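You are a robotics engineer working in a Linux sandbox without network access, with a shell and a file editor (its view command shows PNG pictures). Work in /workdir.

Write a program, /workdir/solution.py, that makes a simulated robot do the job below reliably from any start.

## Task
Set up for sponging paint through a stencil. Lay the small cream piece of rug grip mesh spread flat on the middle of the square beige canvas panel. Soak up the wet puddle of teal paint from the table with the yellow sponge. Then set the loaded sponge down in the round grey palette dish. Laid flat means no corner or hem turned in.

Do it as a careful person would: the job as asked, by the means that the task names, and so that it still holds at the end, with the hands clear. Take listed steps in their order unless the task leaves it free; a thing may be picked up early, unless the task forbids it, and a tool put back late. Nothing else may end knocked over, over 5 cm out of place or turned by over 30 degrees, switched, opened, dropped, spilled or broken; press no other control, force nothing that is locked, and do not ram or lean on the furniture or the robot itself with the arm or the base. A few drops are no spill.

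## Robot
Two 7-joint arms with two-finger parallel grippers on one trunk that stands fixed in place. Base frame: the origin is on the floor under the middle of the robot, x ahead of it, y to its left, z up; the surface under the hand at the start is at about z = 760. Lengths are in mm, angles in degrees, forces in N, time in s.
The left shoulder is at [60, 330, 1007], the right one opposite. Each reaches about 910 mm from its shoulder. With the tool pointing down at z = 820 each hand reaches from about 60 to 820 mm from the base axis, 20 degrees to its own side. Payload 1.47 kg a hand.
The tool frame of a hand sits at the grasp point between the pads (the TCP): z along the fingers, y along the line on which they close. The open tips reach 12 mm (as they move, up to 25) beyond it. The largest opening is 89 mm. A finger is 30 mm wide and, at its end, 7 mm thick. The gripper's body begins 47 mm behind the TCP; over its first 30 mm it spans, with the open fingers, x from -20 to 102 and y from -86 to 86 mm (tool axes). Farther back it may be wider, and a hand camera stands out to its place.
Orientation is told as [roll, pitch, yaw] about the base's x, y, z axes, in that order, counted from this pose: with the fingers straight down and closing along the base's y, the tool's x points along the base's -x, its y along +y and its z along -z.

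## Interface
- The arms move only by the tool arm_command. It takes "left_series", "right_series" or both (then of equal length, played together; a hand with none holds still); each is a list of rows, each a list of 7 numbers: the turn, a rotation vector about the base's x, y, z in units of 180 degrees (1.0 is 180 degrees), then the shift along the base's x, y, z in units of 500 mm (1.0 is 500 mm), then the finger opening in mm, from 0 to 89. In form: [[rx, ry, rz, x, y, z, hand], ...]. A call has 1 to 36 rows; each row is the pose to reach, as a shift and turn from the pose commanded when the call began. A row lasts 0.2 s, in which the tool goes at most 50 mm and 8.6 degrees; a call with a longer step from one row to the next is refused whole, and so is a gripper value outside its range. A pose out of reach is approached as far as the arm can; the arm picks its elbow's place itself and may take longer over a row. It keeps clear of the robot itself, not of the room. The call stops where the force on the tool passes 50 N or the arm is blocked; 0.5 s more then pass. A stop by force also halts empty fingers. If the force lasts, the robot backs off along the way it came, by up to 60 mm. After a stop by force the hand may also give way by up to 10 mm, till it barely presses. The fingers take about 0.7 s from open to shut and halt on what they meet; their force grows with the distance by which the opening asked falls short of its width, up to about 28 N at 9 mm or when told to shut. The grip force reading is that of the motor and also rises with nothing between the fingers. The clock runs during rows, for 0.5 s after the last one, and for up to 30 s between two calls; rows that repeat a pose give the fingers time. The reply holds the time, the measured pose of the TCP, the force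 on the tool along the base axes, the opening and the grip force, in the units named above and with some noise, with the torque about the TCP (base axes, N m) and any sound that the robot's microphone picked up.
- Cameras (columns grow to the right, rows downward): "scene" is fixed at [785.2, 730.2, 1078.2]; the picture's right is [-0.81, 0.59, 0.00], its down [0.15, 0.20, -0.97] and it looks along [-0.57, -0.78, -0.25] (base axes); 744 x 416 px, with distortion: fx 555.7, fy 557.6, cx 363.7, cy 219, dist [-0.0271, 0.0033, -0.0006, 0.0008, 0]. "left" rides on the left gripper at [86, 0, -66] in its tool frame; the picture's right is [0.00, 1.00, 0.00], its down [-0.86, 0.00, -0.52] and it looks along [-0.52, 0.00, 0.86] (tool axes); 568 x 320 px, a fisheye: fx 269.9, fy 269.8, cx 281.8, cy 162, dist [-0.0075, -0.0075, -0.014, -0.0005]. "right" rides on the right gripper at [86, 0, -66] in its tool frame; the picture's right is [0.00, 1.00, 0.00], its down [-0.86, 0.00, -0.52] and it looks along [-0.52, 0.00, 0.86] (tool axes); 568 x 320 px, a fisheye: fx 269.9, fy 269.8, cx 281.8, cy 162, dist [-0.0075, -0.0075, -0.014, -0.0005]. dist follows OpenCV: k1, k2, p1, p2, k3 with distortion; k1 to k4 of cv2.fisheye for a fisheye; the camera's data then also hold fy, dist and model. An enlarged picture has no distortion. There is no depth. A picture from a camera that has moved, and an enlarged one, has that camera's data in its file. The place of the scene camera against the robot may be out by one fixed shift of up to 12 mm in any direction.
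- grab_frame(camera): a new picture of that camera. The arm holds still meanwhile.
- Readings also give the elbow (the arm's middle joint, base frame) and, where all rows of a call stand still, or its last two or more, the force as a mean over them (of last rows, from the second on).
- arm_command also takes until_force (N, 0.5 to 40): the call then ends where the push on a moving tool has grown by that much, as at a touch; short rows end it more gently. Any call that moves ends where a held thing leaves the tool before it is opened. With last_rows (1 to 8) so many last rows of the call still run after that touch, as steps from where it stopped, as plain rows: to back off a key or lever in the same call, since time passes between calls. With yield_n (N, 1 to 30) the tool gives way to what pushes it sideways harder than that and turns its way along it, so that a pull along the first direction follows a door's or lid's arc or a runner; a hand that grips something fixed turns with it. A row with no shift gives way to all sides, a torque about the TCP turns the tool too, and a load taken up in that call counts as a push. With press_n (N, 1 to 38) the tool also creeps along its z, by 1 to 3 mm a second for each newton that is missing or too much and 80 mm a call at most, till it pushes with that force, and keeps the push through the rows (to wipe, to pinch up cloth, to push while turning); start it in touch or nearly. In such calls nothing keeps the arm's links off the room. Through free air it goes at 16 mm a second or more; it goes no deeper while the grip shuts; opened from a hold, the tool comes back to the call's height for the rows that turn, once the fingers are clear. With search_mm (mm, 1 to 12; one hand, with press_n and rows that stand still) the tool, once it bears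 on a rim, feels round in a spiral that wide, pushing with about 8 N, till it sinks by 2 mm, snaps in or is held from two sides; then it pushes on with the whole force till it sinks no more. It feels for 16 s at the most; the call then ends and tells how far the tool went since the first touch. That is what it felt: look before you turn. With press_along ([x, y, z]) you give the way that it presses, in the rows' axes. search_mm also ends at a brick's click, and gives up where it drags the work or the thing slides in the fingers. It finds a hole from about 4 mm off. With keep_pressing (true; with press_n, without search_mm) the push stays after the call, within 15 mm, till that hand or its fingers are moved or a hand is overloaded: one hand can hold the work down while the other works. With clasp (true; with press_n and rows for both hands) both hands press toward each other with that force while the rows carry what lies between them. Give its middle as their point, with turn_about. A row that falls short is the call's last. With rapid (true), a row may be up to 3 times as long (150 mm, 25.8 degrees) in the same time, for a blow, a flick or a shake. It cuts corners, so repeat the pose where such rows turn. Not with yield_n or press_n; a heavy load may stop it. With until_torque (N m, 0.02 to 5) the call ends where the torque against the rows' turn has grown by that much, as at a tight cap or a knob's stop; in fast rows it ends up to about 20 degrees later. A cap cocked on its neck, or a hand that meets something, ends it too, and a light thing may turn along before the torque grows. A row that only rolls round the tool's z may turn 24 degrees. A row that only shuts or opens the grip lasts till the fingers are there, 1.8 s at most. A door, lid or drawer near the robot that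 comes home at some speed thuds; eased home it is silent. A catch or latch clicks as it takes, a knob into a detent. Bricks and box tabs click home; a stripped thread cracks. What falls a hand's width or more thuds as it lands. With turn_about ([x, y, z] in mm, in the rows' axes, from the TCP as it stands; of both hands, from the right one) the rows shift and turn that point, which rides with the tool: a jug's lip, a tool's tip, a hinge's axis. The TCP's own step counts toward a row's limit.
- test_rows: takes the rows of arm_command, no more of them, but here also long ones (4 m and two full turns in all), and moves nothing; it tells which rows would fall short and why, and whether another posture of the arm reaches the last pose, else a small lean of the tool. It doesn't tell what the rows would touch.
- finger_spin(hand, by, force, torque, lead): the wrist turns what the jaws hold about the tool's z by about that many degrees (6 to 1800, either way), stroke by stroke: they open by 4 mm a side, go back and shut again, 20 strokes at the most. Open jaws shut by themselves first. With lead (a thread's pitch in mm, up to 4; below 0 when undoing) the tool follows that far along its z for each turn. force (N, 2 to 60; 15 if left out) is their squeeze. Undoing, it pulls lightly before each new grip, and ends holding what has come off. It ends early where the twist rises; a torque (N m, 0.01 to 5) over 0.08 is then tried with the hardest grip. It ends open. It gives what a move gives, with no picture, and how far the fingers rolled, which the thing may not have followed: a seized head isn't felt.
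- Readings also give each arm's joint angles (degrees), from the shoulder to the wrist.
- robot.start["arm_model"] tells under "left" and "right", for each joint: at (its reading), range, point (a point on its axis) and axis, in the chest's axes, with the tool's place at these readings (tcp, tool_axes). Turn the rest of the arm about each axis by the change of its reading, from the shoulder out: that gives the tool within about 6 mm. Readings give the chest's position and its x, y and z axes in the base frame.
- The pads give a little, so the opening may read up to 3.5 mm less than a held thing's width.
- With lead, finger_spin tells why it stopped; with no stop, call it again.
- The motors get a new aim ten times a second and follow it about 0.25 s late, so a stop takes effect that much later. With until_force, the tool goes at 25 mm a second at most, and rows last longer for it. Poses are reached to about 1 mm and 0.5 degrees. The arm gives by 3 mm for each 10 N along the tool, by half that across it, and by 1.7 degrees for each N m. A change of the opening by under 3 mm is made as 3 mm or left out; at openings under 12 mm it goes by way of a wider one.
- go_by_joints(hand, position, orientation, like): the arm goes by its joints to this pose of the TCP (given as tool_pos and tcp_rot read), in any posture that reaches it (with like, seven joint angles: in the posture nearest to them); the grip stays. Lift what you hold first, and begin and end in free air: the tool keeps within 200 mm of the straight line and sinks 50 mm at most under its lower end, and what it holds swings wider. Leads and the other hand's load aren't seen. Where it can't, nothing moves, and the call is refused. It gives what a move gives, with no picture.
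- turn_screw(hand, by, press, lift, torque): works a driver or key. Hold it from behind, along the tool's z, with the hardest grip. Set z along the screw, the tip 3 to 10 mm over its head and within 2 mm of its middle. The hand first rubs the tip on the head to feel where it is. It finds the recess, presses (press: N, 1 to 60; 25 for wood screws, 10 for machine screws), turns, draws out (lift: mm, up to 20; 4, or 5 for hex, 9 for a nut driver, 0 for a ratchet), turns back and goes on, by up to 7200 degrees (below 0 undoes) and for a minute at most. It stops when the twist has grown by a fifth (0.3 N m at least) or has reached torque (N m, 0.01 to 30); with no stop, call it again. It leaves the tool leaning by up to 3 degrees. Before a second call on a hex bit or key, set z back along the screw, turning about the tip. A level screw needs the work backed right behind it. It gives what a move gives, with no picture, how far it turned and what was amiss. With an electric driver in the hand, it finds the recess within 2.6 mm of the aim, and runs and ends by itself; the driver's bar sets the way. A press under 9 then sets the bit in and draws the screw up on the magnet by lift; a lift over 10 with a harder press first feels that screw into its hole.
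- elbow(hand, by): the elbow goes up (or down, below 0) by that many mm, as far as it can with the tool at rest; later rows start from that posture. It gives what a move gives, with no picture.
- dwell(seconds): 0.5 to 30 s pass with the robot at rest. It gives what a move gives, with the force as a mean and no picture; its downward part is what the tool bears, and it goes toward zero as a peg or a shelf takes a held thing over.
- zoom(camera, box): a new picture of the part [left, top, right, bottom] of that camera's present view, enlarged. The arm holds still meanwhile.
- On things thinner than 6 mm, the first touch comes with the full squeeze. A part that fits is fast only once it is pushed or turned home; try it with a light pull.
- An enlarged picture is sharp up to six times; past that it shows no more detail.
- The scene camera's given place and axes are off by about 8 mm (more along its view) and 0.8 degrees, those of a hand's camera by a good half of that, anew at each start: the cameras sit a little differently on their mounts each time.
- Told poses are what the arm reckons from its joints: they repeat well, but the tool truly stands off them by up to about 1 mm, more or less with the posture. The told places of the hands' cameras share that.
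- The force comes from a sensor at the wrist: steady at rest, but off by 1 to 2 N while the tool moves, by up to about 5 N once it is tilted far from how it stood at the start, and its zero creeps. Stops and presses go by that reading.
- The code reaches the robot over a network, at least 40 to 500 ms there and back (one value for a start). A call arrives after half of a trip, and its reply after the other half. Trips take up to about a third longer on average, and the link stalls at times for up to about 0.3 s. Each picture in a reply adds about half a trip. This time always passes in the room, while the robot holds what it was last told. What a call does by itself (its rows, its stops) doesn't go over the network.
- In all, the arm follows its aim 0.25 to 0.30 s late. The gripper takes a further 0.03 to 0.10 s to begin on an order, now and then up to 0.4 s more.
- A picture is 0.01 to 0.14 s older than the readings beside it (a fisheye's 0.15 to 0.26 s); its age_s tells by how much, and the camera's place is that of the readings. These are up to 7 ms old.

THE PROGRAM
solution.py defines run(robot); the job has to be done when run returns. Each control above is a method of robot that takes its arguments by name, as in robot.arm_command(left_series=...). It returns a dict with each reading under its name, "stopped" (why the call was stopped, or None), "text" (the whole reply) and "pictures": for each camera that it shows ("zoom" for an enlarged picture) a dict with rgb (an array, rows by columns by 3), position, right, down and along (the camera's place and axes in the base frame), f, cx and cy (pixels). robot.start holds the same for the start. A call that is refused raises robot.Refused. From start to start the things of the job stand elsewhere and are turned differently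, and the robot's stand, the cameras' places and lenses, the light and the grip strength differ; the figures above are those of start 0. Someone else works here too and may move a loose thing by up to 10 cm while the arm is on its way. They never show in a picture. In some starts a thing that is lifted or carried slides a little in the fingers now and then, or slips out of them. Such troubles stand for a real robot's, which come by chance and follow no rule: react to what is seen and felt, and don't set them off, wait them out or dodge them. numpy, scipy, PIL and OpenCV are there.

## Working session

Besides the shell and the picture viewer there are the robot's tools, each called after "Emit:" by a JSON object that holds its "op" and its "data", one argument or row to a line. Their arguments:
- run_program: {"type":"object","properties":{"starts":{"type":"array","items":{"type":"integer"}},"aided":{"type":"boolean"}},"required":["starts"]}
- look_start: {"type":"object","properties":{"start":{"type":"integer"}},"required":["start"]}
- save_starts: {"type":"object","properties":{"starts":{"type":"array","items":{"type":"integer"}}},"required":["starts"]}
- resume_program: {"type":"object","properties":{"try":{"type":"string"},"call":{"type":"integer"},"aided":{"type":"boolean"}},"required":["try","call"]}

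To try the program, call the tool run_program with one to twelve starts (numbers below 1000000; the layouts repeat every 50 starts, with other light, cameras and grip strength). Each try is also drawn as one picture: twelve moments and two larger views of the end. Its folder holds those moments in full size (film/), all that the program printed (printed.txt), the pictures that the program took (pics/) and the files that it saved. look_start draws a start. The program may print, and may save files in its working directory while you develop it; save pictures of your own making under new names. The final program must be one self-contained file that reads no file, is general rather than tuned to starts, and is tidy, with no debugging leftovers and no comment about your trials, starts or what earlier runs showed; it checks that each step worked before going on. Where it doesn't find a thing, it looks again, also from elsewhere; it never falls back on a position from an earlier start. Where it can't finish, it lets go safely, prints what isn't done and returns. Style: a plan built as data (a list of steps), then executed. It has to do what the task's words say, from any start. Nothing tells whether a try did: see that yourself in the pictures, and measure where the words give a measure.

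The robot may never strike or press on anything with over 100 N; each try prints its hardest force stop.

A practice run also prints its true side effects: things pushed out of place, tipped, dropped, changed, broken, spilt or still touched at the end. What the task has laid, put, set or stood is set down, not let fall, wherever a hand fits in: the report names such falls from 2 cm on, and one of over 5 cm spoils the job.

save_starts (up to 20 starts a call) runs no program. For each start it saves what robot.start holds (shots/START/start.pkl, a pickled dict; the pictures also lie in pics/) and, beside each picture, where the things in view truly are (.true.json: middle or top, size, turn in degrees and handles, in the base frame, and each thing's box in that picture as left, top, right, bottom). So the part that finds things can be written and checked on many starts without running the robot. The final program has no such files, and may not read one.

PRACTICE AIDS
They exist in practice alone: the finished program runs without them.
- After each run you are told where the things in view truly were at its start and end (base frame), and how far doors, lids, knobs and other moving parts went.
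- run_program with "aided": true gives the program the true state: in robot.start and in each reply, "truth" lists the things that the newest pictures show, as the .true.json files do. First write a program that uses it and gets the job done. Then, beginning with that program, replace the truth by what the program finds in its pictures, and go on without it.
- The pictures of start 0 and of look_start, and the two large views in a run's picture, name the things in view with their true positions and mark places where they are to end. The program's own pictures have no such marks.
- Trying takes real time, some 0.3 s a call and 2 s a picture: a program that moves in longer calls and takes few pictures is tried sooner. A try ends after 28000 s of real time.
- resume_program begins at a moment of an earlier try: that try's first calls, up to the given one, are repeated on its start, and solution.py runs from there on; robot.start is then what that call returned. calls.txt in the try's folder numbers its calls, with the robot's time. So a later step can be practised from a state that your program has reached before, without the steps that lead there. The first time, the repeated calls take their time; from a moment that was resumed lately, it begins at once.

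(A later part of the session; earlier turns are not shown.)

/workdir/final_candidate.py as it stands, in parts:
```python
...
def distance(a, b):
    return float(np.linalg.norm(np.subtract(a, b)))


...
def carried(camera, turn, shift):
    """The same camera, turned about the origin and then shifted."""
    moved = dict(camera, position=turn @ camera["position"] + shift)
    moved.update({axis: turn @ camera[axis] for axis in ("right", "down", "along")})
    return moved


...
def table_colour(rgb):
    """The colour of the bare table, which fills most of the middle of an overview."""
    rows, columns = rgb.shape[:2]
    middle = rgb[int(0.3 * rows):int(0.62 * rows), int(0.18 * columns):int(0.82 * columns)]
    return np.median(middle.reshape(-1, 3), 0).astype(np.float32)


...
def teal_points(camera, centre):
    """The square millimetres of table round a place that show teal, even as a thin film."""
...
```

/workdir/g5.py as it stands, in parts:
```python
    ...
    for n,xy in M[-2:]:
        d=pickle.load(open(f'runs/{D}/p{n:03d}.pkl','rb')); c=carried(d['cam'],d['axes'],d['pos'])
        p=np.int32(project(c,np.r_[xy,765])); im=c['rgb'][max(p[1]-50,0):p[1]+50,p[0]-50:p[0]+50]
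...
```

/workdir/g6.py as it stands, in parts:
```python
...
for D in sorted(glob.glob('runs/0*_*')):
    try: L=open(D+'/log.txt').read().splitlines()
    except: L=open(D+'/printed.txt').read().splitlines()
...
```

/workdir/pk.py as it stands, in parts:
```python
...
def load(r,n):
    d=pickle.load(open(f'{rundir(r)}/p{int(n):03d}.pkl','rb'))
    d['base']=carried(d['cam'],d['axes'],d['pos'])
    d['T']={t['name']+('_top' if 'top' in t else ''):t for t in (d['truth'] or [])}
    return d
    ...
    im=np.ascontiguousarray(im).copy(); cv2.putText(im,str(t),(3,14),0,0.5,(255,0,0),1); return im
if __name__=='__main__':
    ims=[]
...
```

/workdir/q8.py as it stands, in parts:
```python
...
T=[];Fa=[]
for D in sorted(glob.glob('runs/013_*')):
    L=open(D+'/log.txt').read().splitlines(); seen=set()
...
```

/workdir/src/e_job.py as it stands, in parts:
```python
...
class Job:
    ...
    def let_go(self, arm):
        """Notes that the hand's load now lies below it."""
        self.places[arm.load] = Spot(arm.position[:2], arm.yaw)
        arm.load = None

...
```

View /workdir/v/u.png

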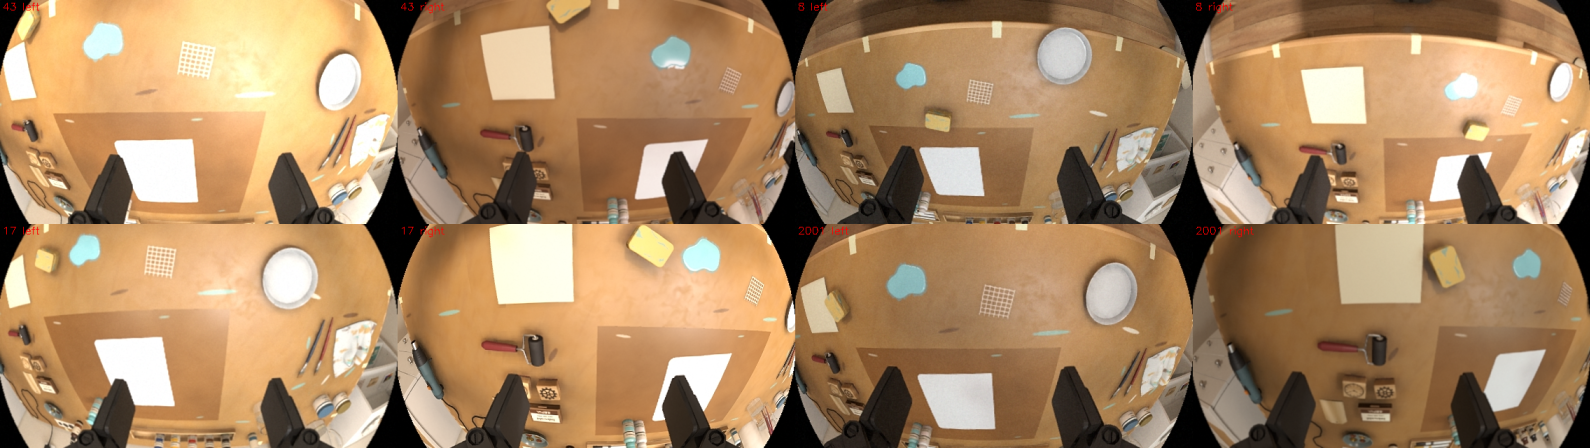

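```bash
cd /workdir && nproc && cat > gain.py <<'E'
"""replay logged looks with the exposure scaled so that the table's green is TARGET"""
import os; os.environ['OMP_NUM_THREADS']=os.environ['OPENBLAS_NUM_THREADS']='1'
exec(open('pk.py').read().split("if __name__")[0])
from multiprocessing import Pool
from collections import defaultdict
cv2.setNumThreads(1)
F={"mesh": find_mesh, "canvas": find_canvas, "sponge": find_sponge,"dish": find_dish, "puddle": find_puddle}
_bf=best_fit; H=[]
def best_fit(*a,**k):
    r=_bf(*a,**k); H.append(r[1]); return r
def getter(D,target):
    gains={}; tabs={}; rng=np.random.default_rng(0)
    def get(n):
        d=pickle.load(open(f'{D}/p{n:03d}.pkl','rb')); c=dict(d['cam'])
        g=gains.setdefault(d['name'],target/c['table'][1] if target else 1)
        if target:
            im=np.minimum(c['rgb']*g,255)
            c['rgb']=np.uint8(np.clip(im+rng.normal(0,1.0 if g>1 else 2.0,im.shape),0,255).round())
        c['table']=tabs.setdefault(d['name'],table_colour(c['rgb']))
        return c,carried(c,d['axes'],d['pos']),d
    get(1);get(2)
    return get
def one(a):
    D,target=a; get=getter(D,target); out=[]; over=defaultdict(list); pud=None; teal=[]; laid=False
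    for l in open(D+'/log.txt').read().splitlines():
        w=l.split()
        if w[0]=='PIC': pic=int(w[1]); t,c,d=get(pic); done=set()
        if w[0]=='SPOT' and w[2]!='None':
            xy=np.array(eval(l[l.index('['):l.index(']')+1])); th=w[1]
            if th=='puddle': pud=xy
            if pic<=2: over[th].append(xy); continue
            if th in done: continue
            done.add(th)
            on=(th=='mesh' and xy[1]<-200) or (th=='sponge' and xy[1]>250)
            r=F[th](c,xy+[6,-6],140,*([764] if on else []))
            key=th+('_on' if on else '')
            ok=r is not None and distance(r.xy,xy)<5 and (th!='mesh' or r.spread>0.3)
            out.append((key,ok,f'{D[5:]}:{pic}',None if r is None else round(distance(r.xy,xy),1),round(float(H[-1]),2) if th!='mesh' else r and round(float(r.spread),2)))
        if w[0]=='HOLDS' and w[2]=='True':
            out.append(('holds_'+w[1],bool({'mesh':mesh_between_fingers,'sponge':sponge_between_fingers}[w[1]](t)),f'{D[5:]}:{pic}',None,None))
        if w[0]=='TEAL':
            n=len(teal_points(c,pud)); m=int(w[1])
            out.append(('teal_big' if m>1000 else 'teal_small',abs(n-m)<max(15,0.25*m),f'{D[5:]}:{pic}',n,m))
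    for th,xys in over.items():
        rs=[F[th](c,np.array([460,c['position'][1]]),np.array([270,440])) for c in (get(1)[1],get(2)[1])]
        e=[None if r is None else round(distance(r.xy,np.mean(xys,0))) for r in rs]
        out.append(('over_'+th,any(x is not None for x in e) and all(x is None or x<25 for x in e),D[5:],e,None))
    return out
if __name__=='__main__':
  dirs=sorted(glob.glob('runs/013_*')+glob.glob('runs/016_*'))
  for target in map(float,sys.argv[1:]):
    with Pool(os.cpu_count()) as p: R=sum(p.map(one,[(D,target) for D in dirs]),[])
    print('== target',target)
    for k in sorted({r[0] for r in R}):
        Q=[r for r in R if r[0]==k]; bad=[r[2:] for r in Q if not r[1]]
        sc=[r[4] for r in Q if r[1] and isinstance(r[4],float)]
        print(f'{k:14s} {len(Q)-len(bad)}/{len(Q)}',('min %.2f'%min(sc)) if sc else '',bad[:3] or '')
E
time python3 gain.py 200 226
```

```text
2
== target 200.0
canvas         51/54 min 0.82 [('013_start15:23', None, 0.55), ('016_start34:7', None, 0.72), ('016_start34:21', None, 0.61)]
dish           34/37 min 0.78 [('016_start34:19', None, 0.64), ('016_start37:19', None, 0.69), ('016_start39:19', None, 0.62)]
holds_mesh     36/36  
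holds_sponge   140/145  [('016_start34:11', None, None), ('016_start34:14', None, None), ('016_start34:18', None, None)]
mesh           38/38 min 0.39 
mesh_on        24/36 min 0.47 [('013_start14:8', 12.0, -0.68), ('013_start14:22', None, None), ('013_start15:9', None, None)]
over_canvas    16/18  [('013_start15', [None, None], None), ('013_start17', [None, None], None)]
over_dish      17/18  [('016_start34', [None, 184], None)]
over_mesh      18/18  
over_puddle    18/18  
over_sponge    18/18  
sponge         36/36 min 0.27 
sponge_on      15/18 min 0.66 [('016_start34:20', None, 0.13), ('016_start37:20', None, 0.08), ('016_start39:20', None, 0.05)]
teal_big       33/36  [('013_start18:13', 2486, 4333), ('016_start35:12', 1093, 3850), ('016_start37:12', 2582, 4329)]
teal_small     64/72  [('013_start14:14', 233, 12), ('013_start16:17', 35, 0), ('013_start18:14', 18, 2)]
== target 226.0
canvas         0/54  [('013_start14:6', None, 0.35), ('013_start14:7', None, 0.0), ('013_start14:21', None, 0.0)]
dish           0/37  [('013_start14:18', None, 0.0), ('013_start14:19', None, 0.18), ('013_start15:19', None, 0.0)]
holds_mesh     36/36  
holds_sponge   4/145  [('013_start14:11', None, None), ('013_start14:12', None, None), ('013_start14:13', None, None)]
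mesh           38/38 min 0.41 
mesh_on        10/36 min 0.30 [('013_start14:8', None, None), ('013_start14:22', None, None), ('013_start15:9', None, None)]
over_canvas    0/18  [('013_start14', [None, None], None), ('013_start15', [None, None], None), ('013_start16', [None, None], None)]
over_dish      0/18  [('013_start14', [None, None], None), ('013_start15', [None, None], None), ('013_start16', [None, None], None)]
over_mesh      18/18  
over_puddle    0/18  [('013_start14', [None, None], None), ('013_start15', [None, None], None), ('013_start16', [None, None], None)]
over_sponge    17/18  [('013_start19', [None, None], None)]
sponge         24/36 min 0.40 [('013_start14:10', None, 0.44), ('013_start15:11', None, 0.0), ('013_start16:9', None, 0.1)]
sponge_on      7/18 min 0.46 [('013_start14:20', None, 0.39), ('013_start15:22', None, 0.0), ('013_start17:20', None, 0.0)]
teal_big       17/36  [('013_start14:13', 2047, 4433), ('013_start15:14', 255, 4235), ('013_start17:12', 2371, 4334)]
teal_small     51/72  [('013_start14:14', 29, 12), ('013_start14:16', 98, 0), ('013_start16:14', 55, 0)]
real	1m37.989s
user	3m5.365s
sys	0m4.844s
```

```bash
cd /workdir && ls && wc -l src/* solution.py && cat src/a_head.py src/b_camera.py
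```

```text
__pycache__
build.sh
calib.pkl
calib.py
e1.py
e10.py
e11.py
e12.py
e2.py
e3.py
e4.py
e5.py
e6.py
e7.py
e8.py
e9.py
ed.py
expo.py
faults.txt
final_candidate.py
g1.py
g2.py
g3.py
g4.py
g5.py
g6.py
g7.py
g8.py
gain.py
lib.py
lint.py
mkfault.py
mont.py
pics
pk.py
q1.py
q2.py
q3.py
q4.py
q5.py
q6.py
q7.py
q8.py
q9.py
rep.py
rep2.py
runs
shots
sol_dbg_016.py
solution.py
src
src_v1
src_v2
start0
stats.py
summ.py
t1.py
t2.py
t3.py
tile.py
v
viewf.py
vis.py
   73 src/a_head.py
  132 src/b_camera.py
  185 src/c_find.py
  158 src/d_arm.py
  456 src/e_job.py
   52 src/y_fault.py
   49 src/z_debug.py
 1004 solution.py
 2109 total
"""Set up for sponging paint through a stencil.

The rug grip mesh goes flat onto the middle of the canvas panel, the puddle of
paint goes into the sponge, and the sponge goes into the palette dish.
Lengths are in mm, angles in degrees and forces in N, all in the base frame.
"""
from collections import Counter, namedtuple
from itertools import product

import cv2
import numpy as np
from scipy import ndimage, optimize, signal, spatial
from scipy.spatial.transform import Rotation

# The things of the job.
TABLE_Z = 760.0
CANVAS_SIDE, CANVAS_HEIGHT = 150.0, 4.0
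MESH_PITCH = np.array([8.6, 8.95])  # of the strands, along the mesh and across it
MESH_HALF = 3 * MESH_PITCH
MESH_ENDS = 4.0  # how far loose strand ends stand out at one edge
SPONGE_LENGTH, SPONGE_WIDTH, SPONGE_HEIGHT = 60.0, 41.0, 28.0
DISH_WIDTH, DISH_HEIGHT, DISH_FLOOR = 132.0, 18.0, 4.0

# The robot.
SHOULDER = {"left": np.array([60.0, 330.0]), "right": np.array([60.0, -330.0])}
SIDE = {"left": 1, "right": -1}
OTHER = {"left": "right", "right": "left"}
TOOL_DOWN = np.diag([-1.0, 1.0, -1.0])
REACH = 707.0
OPEN = 89.0
TIP = 25.5  # how far nearly shut fingertips stand beyond the TCP

# Heights of the TCP.
CLEAR_Z = TABLE_Z + 110
LOOK_Z = TABLE_Z + 150
CLOSE_LOOK_Z = {"mesh": TABLE_Z + 62, "sponge": TABLE_Z + 78}
CARRY_Z = {"mesh": TABLE_Z + 77, "sponge": TABLE_Z + 72}

# Grasps: the opening before and while holding, and how far the thing hangs below the TCP.
MESH_SPAN, MESH_HOLD, MESH_HANG = 26.0, 13.0, 43.0
SPONGE_SPAN, SPONGE_HOLD, SPONGE_HANG = 58.0, 32.0, 37.0
WIPE_SQUASH = 2.0
EMPTY_GRIP, FIRM_GRIP = 0.5, 1.8  # grip forces on the sponge

# Where a thing lies; the mesh also tells how fully it is spread, the puddle its outline.
Spot = namedtuple("Spot", "xy yaw spread outline", defaults=(None, None))


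class Trouble(Exception):
    """A step did not go as it should."""


def unit(angle):
    return np.array([np.cos(np.radians(angle)), np.sin(np.radians(angle))])


def frame(yaw):
    return np.array([unit(yaw), unit(yaw + 90)])


def heading(vector):
    return float(np.degrees(np.arctan2(vector[1], vector[0])))


def distance(a, b):
    return float(np.linalg.norm(np.subtract(a, b)))


def nearest_turn(angle, to, period):
    """The angle that equals `angle` up to whole periods and lies nearest to `to`."""
    return to + (angle - to + period / 2) % period - period / 2


# ---------------------------------------------------------------- cameras

def project(camera, points):
    """The pixels at which a hand's fisheye camera shows these points."""
    offset = np.asarray(points, float) - camera["position"]
    x, y, z = (offset @ camera[axis] for axis in ("right", "down", "along"))
    radius = np.hypot(x, y) + 1e-9
    angle = np.minimum(np.arctan2(radius, z), 1.3)
    scale = angle * np.polyval([*camera["dist"][::-1], 1.0], angle ** 2) / radius
    return np.stack([camera["cx"] + camera["f"] * x * scale,
                     camera["cy"] + camera["fy"] * y * scale], -1)


def carried(camera, turn, shift):
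    """The same camera, turned about the origin and then shifted."""
    moved = dict(camera, position=turn @ camera["position"] + shift)
    moved.update({axis: turn @ camera[axis] for axis in ("right", "down", "along")})
    return moved


def remounted(camera, error):
    """A camera in the tool frame with its mounting error (shift, turn) put right."""
    turn = Rotation.from_rotvec(error[3:], degrees=True).as_matrix()
    return carried(camera, turn, camera["position"] + error[:3] - turn @ camera["position"])


def mounting_error(camera):
    """Fits the camera's mounting to the outline of the wide open fingers in its picture."""
    outline = []
    for side in (-1, 1):
        inner, outer = side * 45.1, side * 52.1
        outline += list(np.linspace([-10, inner, 11.4], [10, inner, 11.4], 6))
        outline += list(np.linspace([-15.4, inner, -10.6], [-15.4, inner, 5.4], 6))
        outline += list(np.linspace([15.4, outer, -0.6], [15.4, outer, 6.4], 4))
        outline += list(np.linspace([15.4, side * 47.1, 10.5], [15.4, side * 50.1, 10.5], 4))
    outline = np.array(outline)
    value = cv2.GaussianBlur(camera["rgb"].max(2).astype(np.float32), (0, 0), 0.6)
    dark = cv2.resize(value, None, fx=3, fy=3) < 0.55 * camera["table"].max()
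    field = (ndimage.distance_transform_edt(~dark) - ndimage.distance_transform_edt(dark)) / 3

    def misses(pixels):
        return ndimage.map_coordinates(field, [pixels[..., 1] * 3 + 1, pixels[..., 0] * 3 + 1],
                                       order=1, mode="nearest")

    def residuals(error):
        return np.r_[misses(project(remounted(camera, error), outline)) / 0.7,
                     error[:3] / 3.0, error[3:] / 0.3]

    shifts = np.array(list(product(np.arange(-12.0, 13.0, 2.0), repeat=3)))
    costs = np.minimum(abs(misses(project(camera, outline - shifts[:, None]))), 5).sum(1)
    first = np.r_[shifts[costs.argmin()], 0, 0, 0]
    fit = optimize.least_squares(residuals, first, loss="soft_l1", jac="3-point")
    return fit.x if np.median(abs(fit.fun[:len(outline)])) < 1.5 else None


def box_pixels(camera, low, high):
    """Which pixels a box with these corners covers."""
    points = np.array(list(product(*np.linspace(low, high, 4).T)))
    covered = np.zeros(camera["rgb"].shape[:2], np.uint8)
    cv2.fillConvexPoly(covered, cv2.convexHull(np.int32(project(camera, points).round())), 1)
    return covered > 0


def clear_pixels(camera, gap, load):
    """Where a camera in the tool frame sees the room, not its lens rim, fingers or load."""
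    rows, columns = np.indices(camera["rgb"].shape[:2])
    clear = np.hypot(columns - camera["cx"], rows - camera["cy"]) < 1.02 * camera["f"]
    tip = 2.0 + np.interp(gap, [20, 45, 70, OPEN], [TIP, 23.5, 19.0, 12.0])
    boxes = [load] if load else []
    for side in (-1, 1):
        boxes.append(([-18, side * (gap / 2 - 2), -30], [18, side * (gap / 2 + 12), tip]))
        boxes.append(([-20, side * (gap / 2 - 4), -60], [20, side * (gap / 2 + 36), tip - 30]))
    for low, high in boxes:
        clear &= ~box_pixels(camera, low, high)
    return clear


def table_colour(rgb):
    """The colour of the bare table, which fills most of the middle of an overview."""
    rows, columns = rgb.shape[:2]
    middle = rgb[int(0.3 * rows):int(0.62 * rows), int(0.18 * columns):int(0.82 * columns)]
    return np.median(middle.reshape(-1, 3), 0).astype(np.float32)


class TopView:
    """A picture redrawn as a map of a level plane; rows run along x and columns along y.

    light, green and blue are log ratios against the bare table: of brightness,
    of green to red and of blue to green.
    """

    def __init__(self, camera, z, centre, half, step=1.0):
        self.z, self.step = z, step
        self.eye = camera["position"]
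        self.origin = np.asarray(centre, float) - half
        cells = np.indices(np.int32(2 * np.ones(2) * half / step) + 1)
        self.xy = self.origin + np.moveaxis(cells, 0, -1) * step
        points = np.dstack([self.xy, np.full(cells.shape[1:], z)])
        pixels = project(camera, points).astype(np.float32)
        rgb = cv2.remap(camera["rgb"].astype(np.float32), pixels, None, cv2.INTER_LINEAR,
                        borderMode=cv2.BORDER_REPLICATE)
        self.seen = cv2.remap(np.uint8(camera["clear"]), pixels, None, cv2.INTER_NEAREST) > 0
        red, green, blue = np.moveaxis(np.log((rgb + 4) / (camera["table"] + 4)), -1, 0)
        self.light, self.green, self.blue = green, green - red, blue - green

    def disc(self, width):
        cells = int(width / self.step) // 2 * 2 + 1
        return cv2.getStructuringElement(cv2.MORPH_ELLIPSE, (cells, cells))

    def smooth(self, image, sigma):
        return cv2.GaussianBlur(np.float32(image), (0, 0), sigma / self.step)

    def opened(self, image, width):
        return cv2.morphologyEx(np.float32(image), cv2.MORPH_OPEN, self.disc(width))

    def closed(self, image, width):
        return cv2.morphologyEx(np.float32(image), cv2.MORPH_CLOSE, self.disc(width))

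    def grown(self, mask, by):
        return cv2.dilate(np.uint8(mask), self.disc(2 * by)) > 0

    def blobs(self, mask, least_area):
        labels, count = ndimage.label(mask)
        areas = np.bincount(labels.ravel(), minlength=count + 1) * self.step ** 2
        return [labels == k for k in range(1, count + 1) if areas[k] >= least_area]

    def sees_all_of(self, blob):
        around = self.grown(blob, 4)
        inside = not (around[[0, -1]].any() or around[:, [0, -1]].any())
        return inside and bool(self.seen[around].all())
```

```bash
cd /workdir && cat src/c_find.py
```

```text
# ---------------------------------------------------------------- finding things

def rectangle(length, width, yaw):
    corners = np.array([[1, 1], [-1, 1], [-1, -1], [1, -1]]) * [length / 2, width / 2]
    return corners @ frame(yaw)


def best_fit(view, evidence, outline, yaws, band=10.0):
    """Lays a convex outline(yaw) where it has evidence inside and none around it.

    Gives the spot, and how well the visible parts agree with it (1 at best).
    """
    votes = (np.clip(evidence, 0, 1) - 0.5) * view.seen
    best = None
    for yaw in yaws:
        corners = outline(yaw)
        radius = int((abs(corners).max() + band) / view.step) + 2
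        inside = np.zeros((2 * radius + 1,) * 2, np.uint8)
        hull = cv2.convexHull(np.int32((corners[:, ::-1] / view.step + radius) * 16))
        cv2.fillConvexPoly(inside, hull, 1, shift=4)
        ring = view.grown(inside, band) & (inside == 0)
        weights = inside / inside.sum() - ring / ring.sum()
        scores = signal.fftconvolve(votes, weights[::-1, ::-1], mode="same")
        cell = np.unravel_index(scores.argmax(), scores.shape)
        if best is None or scores[cell] > best[0]:
            best = scores[cell], cell, yaw, inside > 0, ring
    _, (row, column), yaw, inside, ring = best
    window = np.s_[row:row + len(ring), column:column + len(ring)]
    seen, votes = (np.pad(image, len(ring) // 2)[window] for image in (view.seen, votes))
    agreement = 0.0
    if min(seen[inside].mean(), seen[ring].mean()) > 0.3:
        agreement = votes[inside & seen].mean() - votes[ring & seen].mean()
    return Spot(view.xy[row, column], float(yaw)), agreement


def ramp(value, middle, width):
    return np.clip(0.5 + (value - middle) / width, 0, 1)


def find_canvas(camera, centre, half):
    def fit(centre, half, step, yaws):
        view = TopView(camera, TABLE_Z + CANVAS_HEIGHT, centre, half, step)
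        green, blue = view.smooth(view.green, 1.0), view.smooth(view.blue, 1.0)
        cream = np.minimum.reduce([ramp(green + blue, 0.19, 0.1), ramp(green, 0.075, 0.05),
                                   ramp(blue, 0.04, 0.06), ramp(view.light, -0.3, 0.2),
                                   ramp(-green, -0.38, 0.06), ramp(green - blue, -0.11, 0.04)])
        return best_fit(view, cream, lambda yaw: rectangle(CANVAS_SIDE, CANVAS_SIDE, yaw), yaws)

    spot, _ = fit(centre, half, 3.0, range(-45, 45, 6))
    spot, agreement = fit(spot.xy, 125, 1.0, spot.yaw + np.arange(-4, 5, 2))
    return spot if agreement > 0.78 else None


def find_dish(camera, centre, half):
    rim = np.array([unit(angle) for angle in range(0, 360, 6)]) * DISH_WIDTH / 2

    def fit(centre, half, step):
        view = TopView(camera, TABLE_Z + DISH_HEIGHT, centre, half, step)
        green, blue = view.smooth(view.green, 1.0), view.smooth(view.blue, 1.0)
        grey = np.minimum.reduce([ramp(blue, 0.2, 0.08), ramp(green, 0.11, 0.06),
                                  ramp(view.light, -0.6, 0.2), ramp(blue - green, -0.02, 0.06)])
        view.seen &= ~view.grown(view.opened(yellowness(view) > 0.5, 10), 3)
        return best_fit(view, grey, lambda yaw: rim, [0])

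    spot, _ = fit(centre, half, 3.0)
    spot, agreement = fit(spot.xy, 100, 1.0)
    return spot if agreement > 0.75 else None


def yellowness(view, least=0.16):
    green, blue = view.smooth(view.green, 1.2), view.smooth(view.blue, 1.2)
    return np.minimum.reduce([ramp(1.7 * green - blue, least, 0.08), ramp(-blue, -0.03, 0.06),
                              ramp(view.light, -0.9, 0.2)])


def find_sponge(camera, centre, half, floor=TABLE_Z):
    """Fits the outline of the sponge's top together with the sides that face the camera."""
    top = floor + SPONGE_HEIGHT
    shrink = (camera["position"][2] - top) / (camera["position"][2] - floor - 3)

    def fit(centre, half, step, yaws, near):
        view = TopView(camera, top, centre, half, step)

        def outline(yaw):
            face = np.vstack([rectangle(SPONGE_LENGTH, SPONGE_WIDTH - 7, yaw),
                              rectangle(SPONGE_LENGTH - 7, SPONGE_WIDTH, yaw)])
            if near is None:
                return face
            return np.vstack([face, face * shrink + (view.eye[:2] - near) * (1 - shrink)])

        fits = [best_fit(view, view.closed(yellowness(view, least), 12), outline, yaws, band=7.0)
                for least in (0.12, 0.16)]
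        return max(fits, key=lambda fit: fit[1])

    spot, _ = fit(centre, half, 2.5, range(-90, 90, 15), None)
    spot, _ = fit(spot.xy, 70, 1.5, range(-90, 90, 6), spot.xy)
    spot, agreement = fit(spot.xy, 60, 0.7, spot.yaw + np.arange(-5, 6), spot.xy)
    return spot if agreement > 0.55 else None


def ripple(view, image):
    """What is as fine as the mesh's strands in an image."""
    return view.smooth(image, 0.9) - view.smooth(image, 3.0)


def mesh_pattern(view, yaw):
    """The ripple of the flat mesh, its loose strand ends toward the yaw, and where it counts."""
    radius = int(2 * MESH_HALF.max() / view.step)
    offsets = (np.moveaxis(np.indices((2 * radius + 1,) * 2), 0, -1) - radius) * view.step
    local = offsets @ frame(yaw).T
    strands = ramp(-abs(nearest_turn(local, 0, MESH_PITCH)), -1.0, view.step)
    beyond = (abs(local) - MESH_HALF).max(-1)
    beyond_ends = (abs(local - [MESH_ENDS, 0]) - MESH_HALF).max(-1)
    grid = np.maximum(strands.max(-1) * (beyond < 1.5), strands[..., 1] * (beyond_ends < 1.5))
    window = np.float32(beyond < 9)
    return ripple(view, grid) * window, window


def match_mesh(view, yaws):
    """The best match of the flat mesh: how good it is, its place and yaw, and the ripple matched.

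    The strands are lighter than the table, and pinker than both table and canvas.
    """
    best = None
    for image in (view.light, view.blue - view.green):
        shown = ripple(view, image) * ~view.grown(~view.seen, 3)
        for yaw in yaws:
            pattern, window = mesh_pattern(view, yaw)
            energy = cv2.filter2D(shown ** 2, -1, window, borderType=cv2.BORDER_CONSTANT)
            scores = cv2.filter2D(shown, -1, pattern, borderType=cv2.BORDER_CONSTANT)
            scores /= np.sqrt(np.maximum(energy, 1e-3)) * np.linalg.norm(pattern)
            cell = np.unravel_index(scores.argmax(), scores.shape)
            if best is None or scores[cell] > best[0]:
                best = scores[cell], view.xy[cell], float(yaw), shown
    return best


def weakest_hem(view, shown, xy, yaw):
    """How plainly the mesh's edge shows where it shows least, as a share of the usual."""
    run = np.linspace(0.2, 1.0, 20)
    edges = [np.c_[np.ones(20), run], np.c_[run, np.ones(20)]]
    strengths = []
    for edge, corner in product(edges, product((-1, 1), repeat=2)):
        sizes = np.array([0.96, 0.98, 1.0, 1.02, 1.04])[:, None, None]
        points = xy + (edge * corner * MESH_HALF * sizes) @ frame(yaw)
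        cells = np.moveaxis((points - view.origin) / view.step, -1, 0)
        strengths.append(ndimage.map_coordinates(shown, cells, order=1).mean(1).max())
    return min(strengths) / max(np.median(strengths), 1e-6)


def find_mesh(camera, centre, half, floor=TABLE_Z):
    """The spot's spread is near 1 if the mesh lies flat, near 0 if a corner or hem is turned in."""
    _, xy, yaw, _ = match_mesh(TopView(camera, floor + 1.5, centre, half, 1.5), range(0, 90, 5))
    view = TopView(camera, floor + 1.5, xy, 55, 0.5)
    _, _, yaw, _ = match_mesh(view, yaw + np.arange(-3, 4))
    match, xy, yaw, shown = match_mesh(view, yaw + np.arange(0, 360, 90))
    return Spot(xy, yaw, weakest_hem(view, shown, xy, yaw)) if match > 0.42 else None


def find_puddle(camera, centre, half):
    """The broad patch of teal, lamp glare on it included."""
    view = TopView(camera, TABLE_Z, centre, half, 1.5)
    green, blue = view.smooth(view.green, 1.2), view.smooth(view.blue, 1.2)
    teal = (green > 0.36) & (blue > 0.15) & (view.light > -0.3) & view.seen
    glare = (green > 0.15) & (blue > 0.22) & (view.light > 0.25) & view.seen
    best, most = None, 500.0
    for patch in view.blobs(view.opened(teal | glare, 20) > 0, 1500):
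        area, teal_area = patch.sum() * view.step ** 2, (patch & teal).sum() * view.step ** 2
        if area < 12000 and teal_area > most and view.sees_all_of(patch):
            best, most = view.xy[patch], teal_area
    if best is None:
        return None
    return Spot(best.mean(0), 0.0, outline=cv2.convexHull(np.float32(best)))


def teal_points(camera, centre):
    """The square millimetres of table round a place that show teal, even as a thin film."""
    view = TopView(camera, TABLE_Z, centre, 90, 1.0)
    green, blue = (view.smooth(image, 0.6) for image in (view.green, view.blue))
    green, blue = (image - np.median(image[view.seen]) for image in (green, blue))
    teal = (green - 0.7 * blue > 0.06) & (blue > 0.05) & (view.light > -0.6)
    sponge = view.grown(view.closed(view.opened(yellowness(view) > 0.5, 5), 25), 4)
    return view.xy[teal & view.seen & ~sponge]
```

```bash
cd /workdir && cat src/d_arm.py
```

```text
def mesh_between_fingers(camera):
    """Whether the folded mesh stands out before the fingertips, for a camera in the tool frame."""
    light = np.log(cv2.GaussianBlur(camera["rgb"][..., 2].astype(np.float32), (0, 0), 1.0) + 4)
    edges = abs(cv2.Sobel(light, cv2.CV_32F, 1, 0)) / 8
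    ahead = box_pixels(camera, [24, -12, 24], [30, 12, 40])
    beside = box_pixels(camera, [24, -36, 24], [30, 36, 40])
    beside &= ~box_pixels(camera, [20, -22, 20], [34, 22, 44])
    return np.percentile(edges[ahead], 85) > 2 * np.percentile(edges[beside], 60) + 0.005


def sponge_between_fingers(camera):
    """Whether yellow fills the gap between the fingers, for a camera in the tool frame."""
    pixels = camera["rgb"][box_pixels(camera, [-12, -10, 12], [20, 10, 20])]
    red, green, blue = np.log((pixels + 4.0) / (camera["table"] + 4)).T
    return np.median(1.7 * (green - red) - (blue - green)) > 0.09


# ---------------------------------------------------------------- the arms

LOADS = {None: None,
         "mesh": ([-34, -17, 8], [34, 17, 48]),
         "sponge": ([-36, -25, 3], [36, 25, 42])}


class Arm:
    """One arm with its gripper and its camera."""

    def __init__(self, robot, readings, name):
        self.robot, self.readings, self.name = robot, readings, name
        self.opening = OPEN
        self.load = None
        self.table = None
        self.mounting = None

    def reading(self, what):
        return self.readings[f"{self.name}_{what}"]

    @property
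    def position(self):
        return np.array(self.reading("tool_pos"), float)

    @property
    def angles(self):
        return np.array(self.reading("tcp_rot"), float)

    @property
    def yaw(self):
        return self.angles[2]

    @property
    def grip(self):
        return self.reading("grasp_force")

    def spare_reach(self, xy, z=TABLE_Z):
        return REACH - 0.3 * max(0.0, z - 860) - distance(xy, SHOULDER[self.name])

    def within_reach(self, xy, z):
        inward = unit(heading(SHOULDER[self.name] - xy))
        return xy + inward * max(0.0, -self.spare_reach(xy, z))

    def easy_yaw(self, xy, turn=50):
        """A yaw over this place that leaves the wrist room to turn both ways."""
        return heading(xy - SHOULDER[self.name]) + SIDE[self.name] * turn

    def yaw_along(self, spot, period=180):
        """A yaw in line with a thing that the wrist allows; the present one if that will do."""
        middle = self.easy_yaw(spot.xy, 35 + period / 2)
        near = nearest_turn(spot.yaw, self.yaw, period)
        if abs(near - middle) < period / 2 + 8:
            return near
        return nearest_turn(spot.yaw, middle, period)

    def play(self, rows, **options):
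        """Runs rows of [turn, shift, opening] and tells why they stopped, if they did."""
        rows = [[float(value) for value in row] for row in rows]
        reply = self.robot.arm_command(**{f"{self.name}_series": rows}, **options)
        self.readings.update(reply)
        self.opening = rows[-1][6]
        return reply["stopped"]

    def rows_to(self, position, angles, opening, stride):
        start = Rotation.from_euler("xyz", self.angles, degrees=True)
        shift, swing = position - self.position, angles - self.angles
        count = int(np.clip(np.ceil(np.linalg.norm(shift) / stride), 1, 34))
        count = max(count, int(np.ceil(np.linalg.norm(swing) / 7.5)))
        rows = []
        for part in np.arange(1, count + 1) / count:
            turn = Rotation.from_euler("xyz", self.angles + swing * part, degrees=True)
            rows.append([*(turn * start.inv()).as_rotvec() / np.pi, *shift * part / 500, opening])
        return rows

    def move(self, xy=None, z=None, yaw=None, pitch=0.0, opening=None, stride=None, slack=3.0):
        """Goes in a straight line to a pose, and makes sure that it got there."""
        position = self.position
        position[:2] = position[:2] if xy is None else xy
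        position[2] = position[2] if z is None else z
        angles = np.array([0.0, pitch, self.yaw if yaw is None else yaw])
        opening = self.opening if opening is None else opening
        stride = stride or (25 if self.load else 42)
        for _ in range(3):
            rows = self.rows_to(position, angles, opening, stride)
            stopped = self.play(rows + rows[-1:] * (2 if slack < 3 else 0))
            if stopped:
                raise Trouble(f"the {self.name} arm {stopped}")
            if distance(position, self.position) < slack and distance(angles, self.angles) < slack:
                return
        raise Trouble(f"the {self.name} arm cannot reach {position.round()}")

    def travel(self, xy, z, yaw, pitch=0.0, slack=10.0):
        """Rises first if need be, then goes over a place, or as near to it as it reaches."""
        if self.position[2] < min(z, CLEAR_Z) - 5:
            self.move(z=min(z, CLEAR_Z), slack=10)
        self.move(self.within_reach(xy, z), z, yaw, pitch, None if self.load else OPEN,
                  slack=slack)

    def touch_down(self, lowest, force):
        """Sinks slowly until it meets something; gives the height at which it did, or None."""
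        goal = np.r_[self.position[:2], lowest]
        angles = np.array([0.0, 0.0, self.yaw])
        met = self.play(self.rows_to(goal, angles, self.opening, 2.5), until_force=force)
        return self.position[2] if met else None

    def fingers(self, openings, **options):
        self.play([[0, 0, 0, 0, 0, 0, opening] for opening in openings], **options)

    def picture(self):
        """A new picture, with the camera in the tool frame."""
        reply = self.robot.grab_frame(camera=self.name)
        self.readings.update(reply)
        axes = self.axes()
        camera = carried(reply["pictures"][self.name], axes.T, -axes.T @ self.position)
        if self.table is None:
            self.table = table_colour(camera["rgb"])
        camera["table"] = self.table
        gap = self.reading("finger_gap")
        if self.mounting is None and gap > OPEN - 1:
            self.mounting = mounting_error(camera)
        if self.mounting is not None:
            camera = remounted(camera, self.mounting)
        camera["clear"] = clear_pixels(camera, gap, LOADS[self.load])
        return camera

    def axes(self):
        return Rotation.from_euler("xyz", self.angles, degrees=True).as_matrix() @ TOOL_DOWN

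    def look(self):
        """A new picture, with the camera in the base frame; a load must still be in the hand."""
        camera = self.picture()
        if self.load and not self.still_holds(camera):
            raise Trouble(f"the {self.load} is not in the {self.name} hand")
        return carried(camera, self.axes(), self.position)

    def still_holds(self, camera):
        if self.load == "mesh":
            return mesh_between_fingers(camera)
        return self.grip > FIRM_GRIP and sponge_between_fingers(camera)
```

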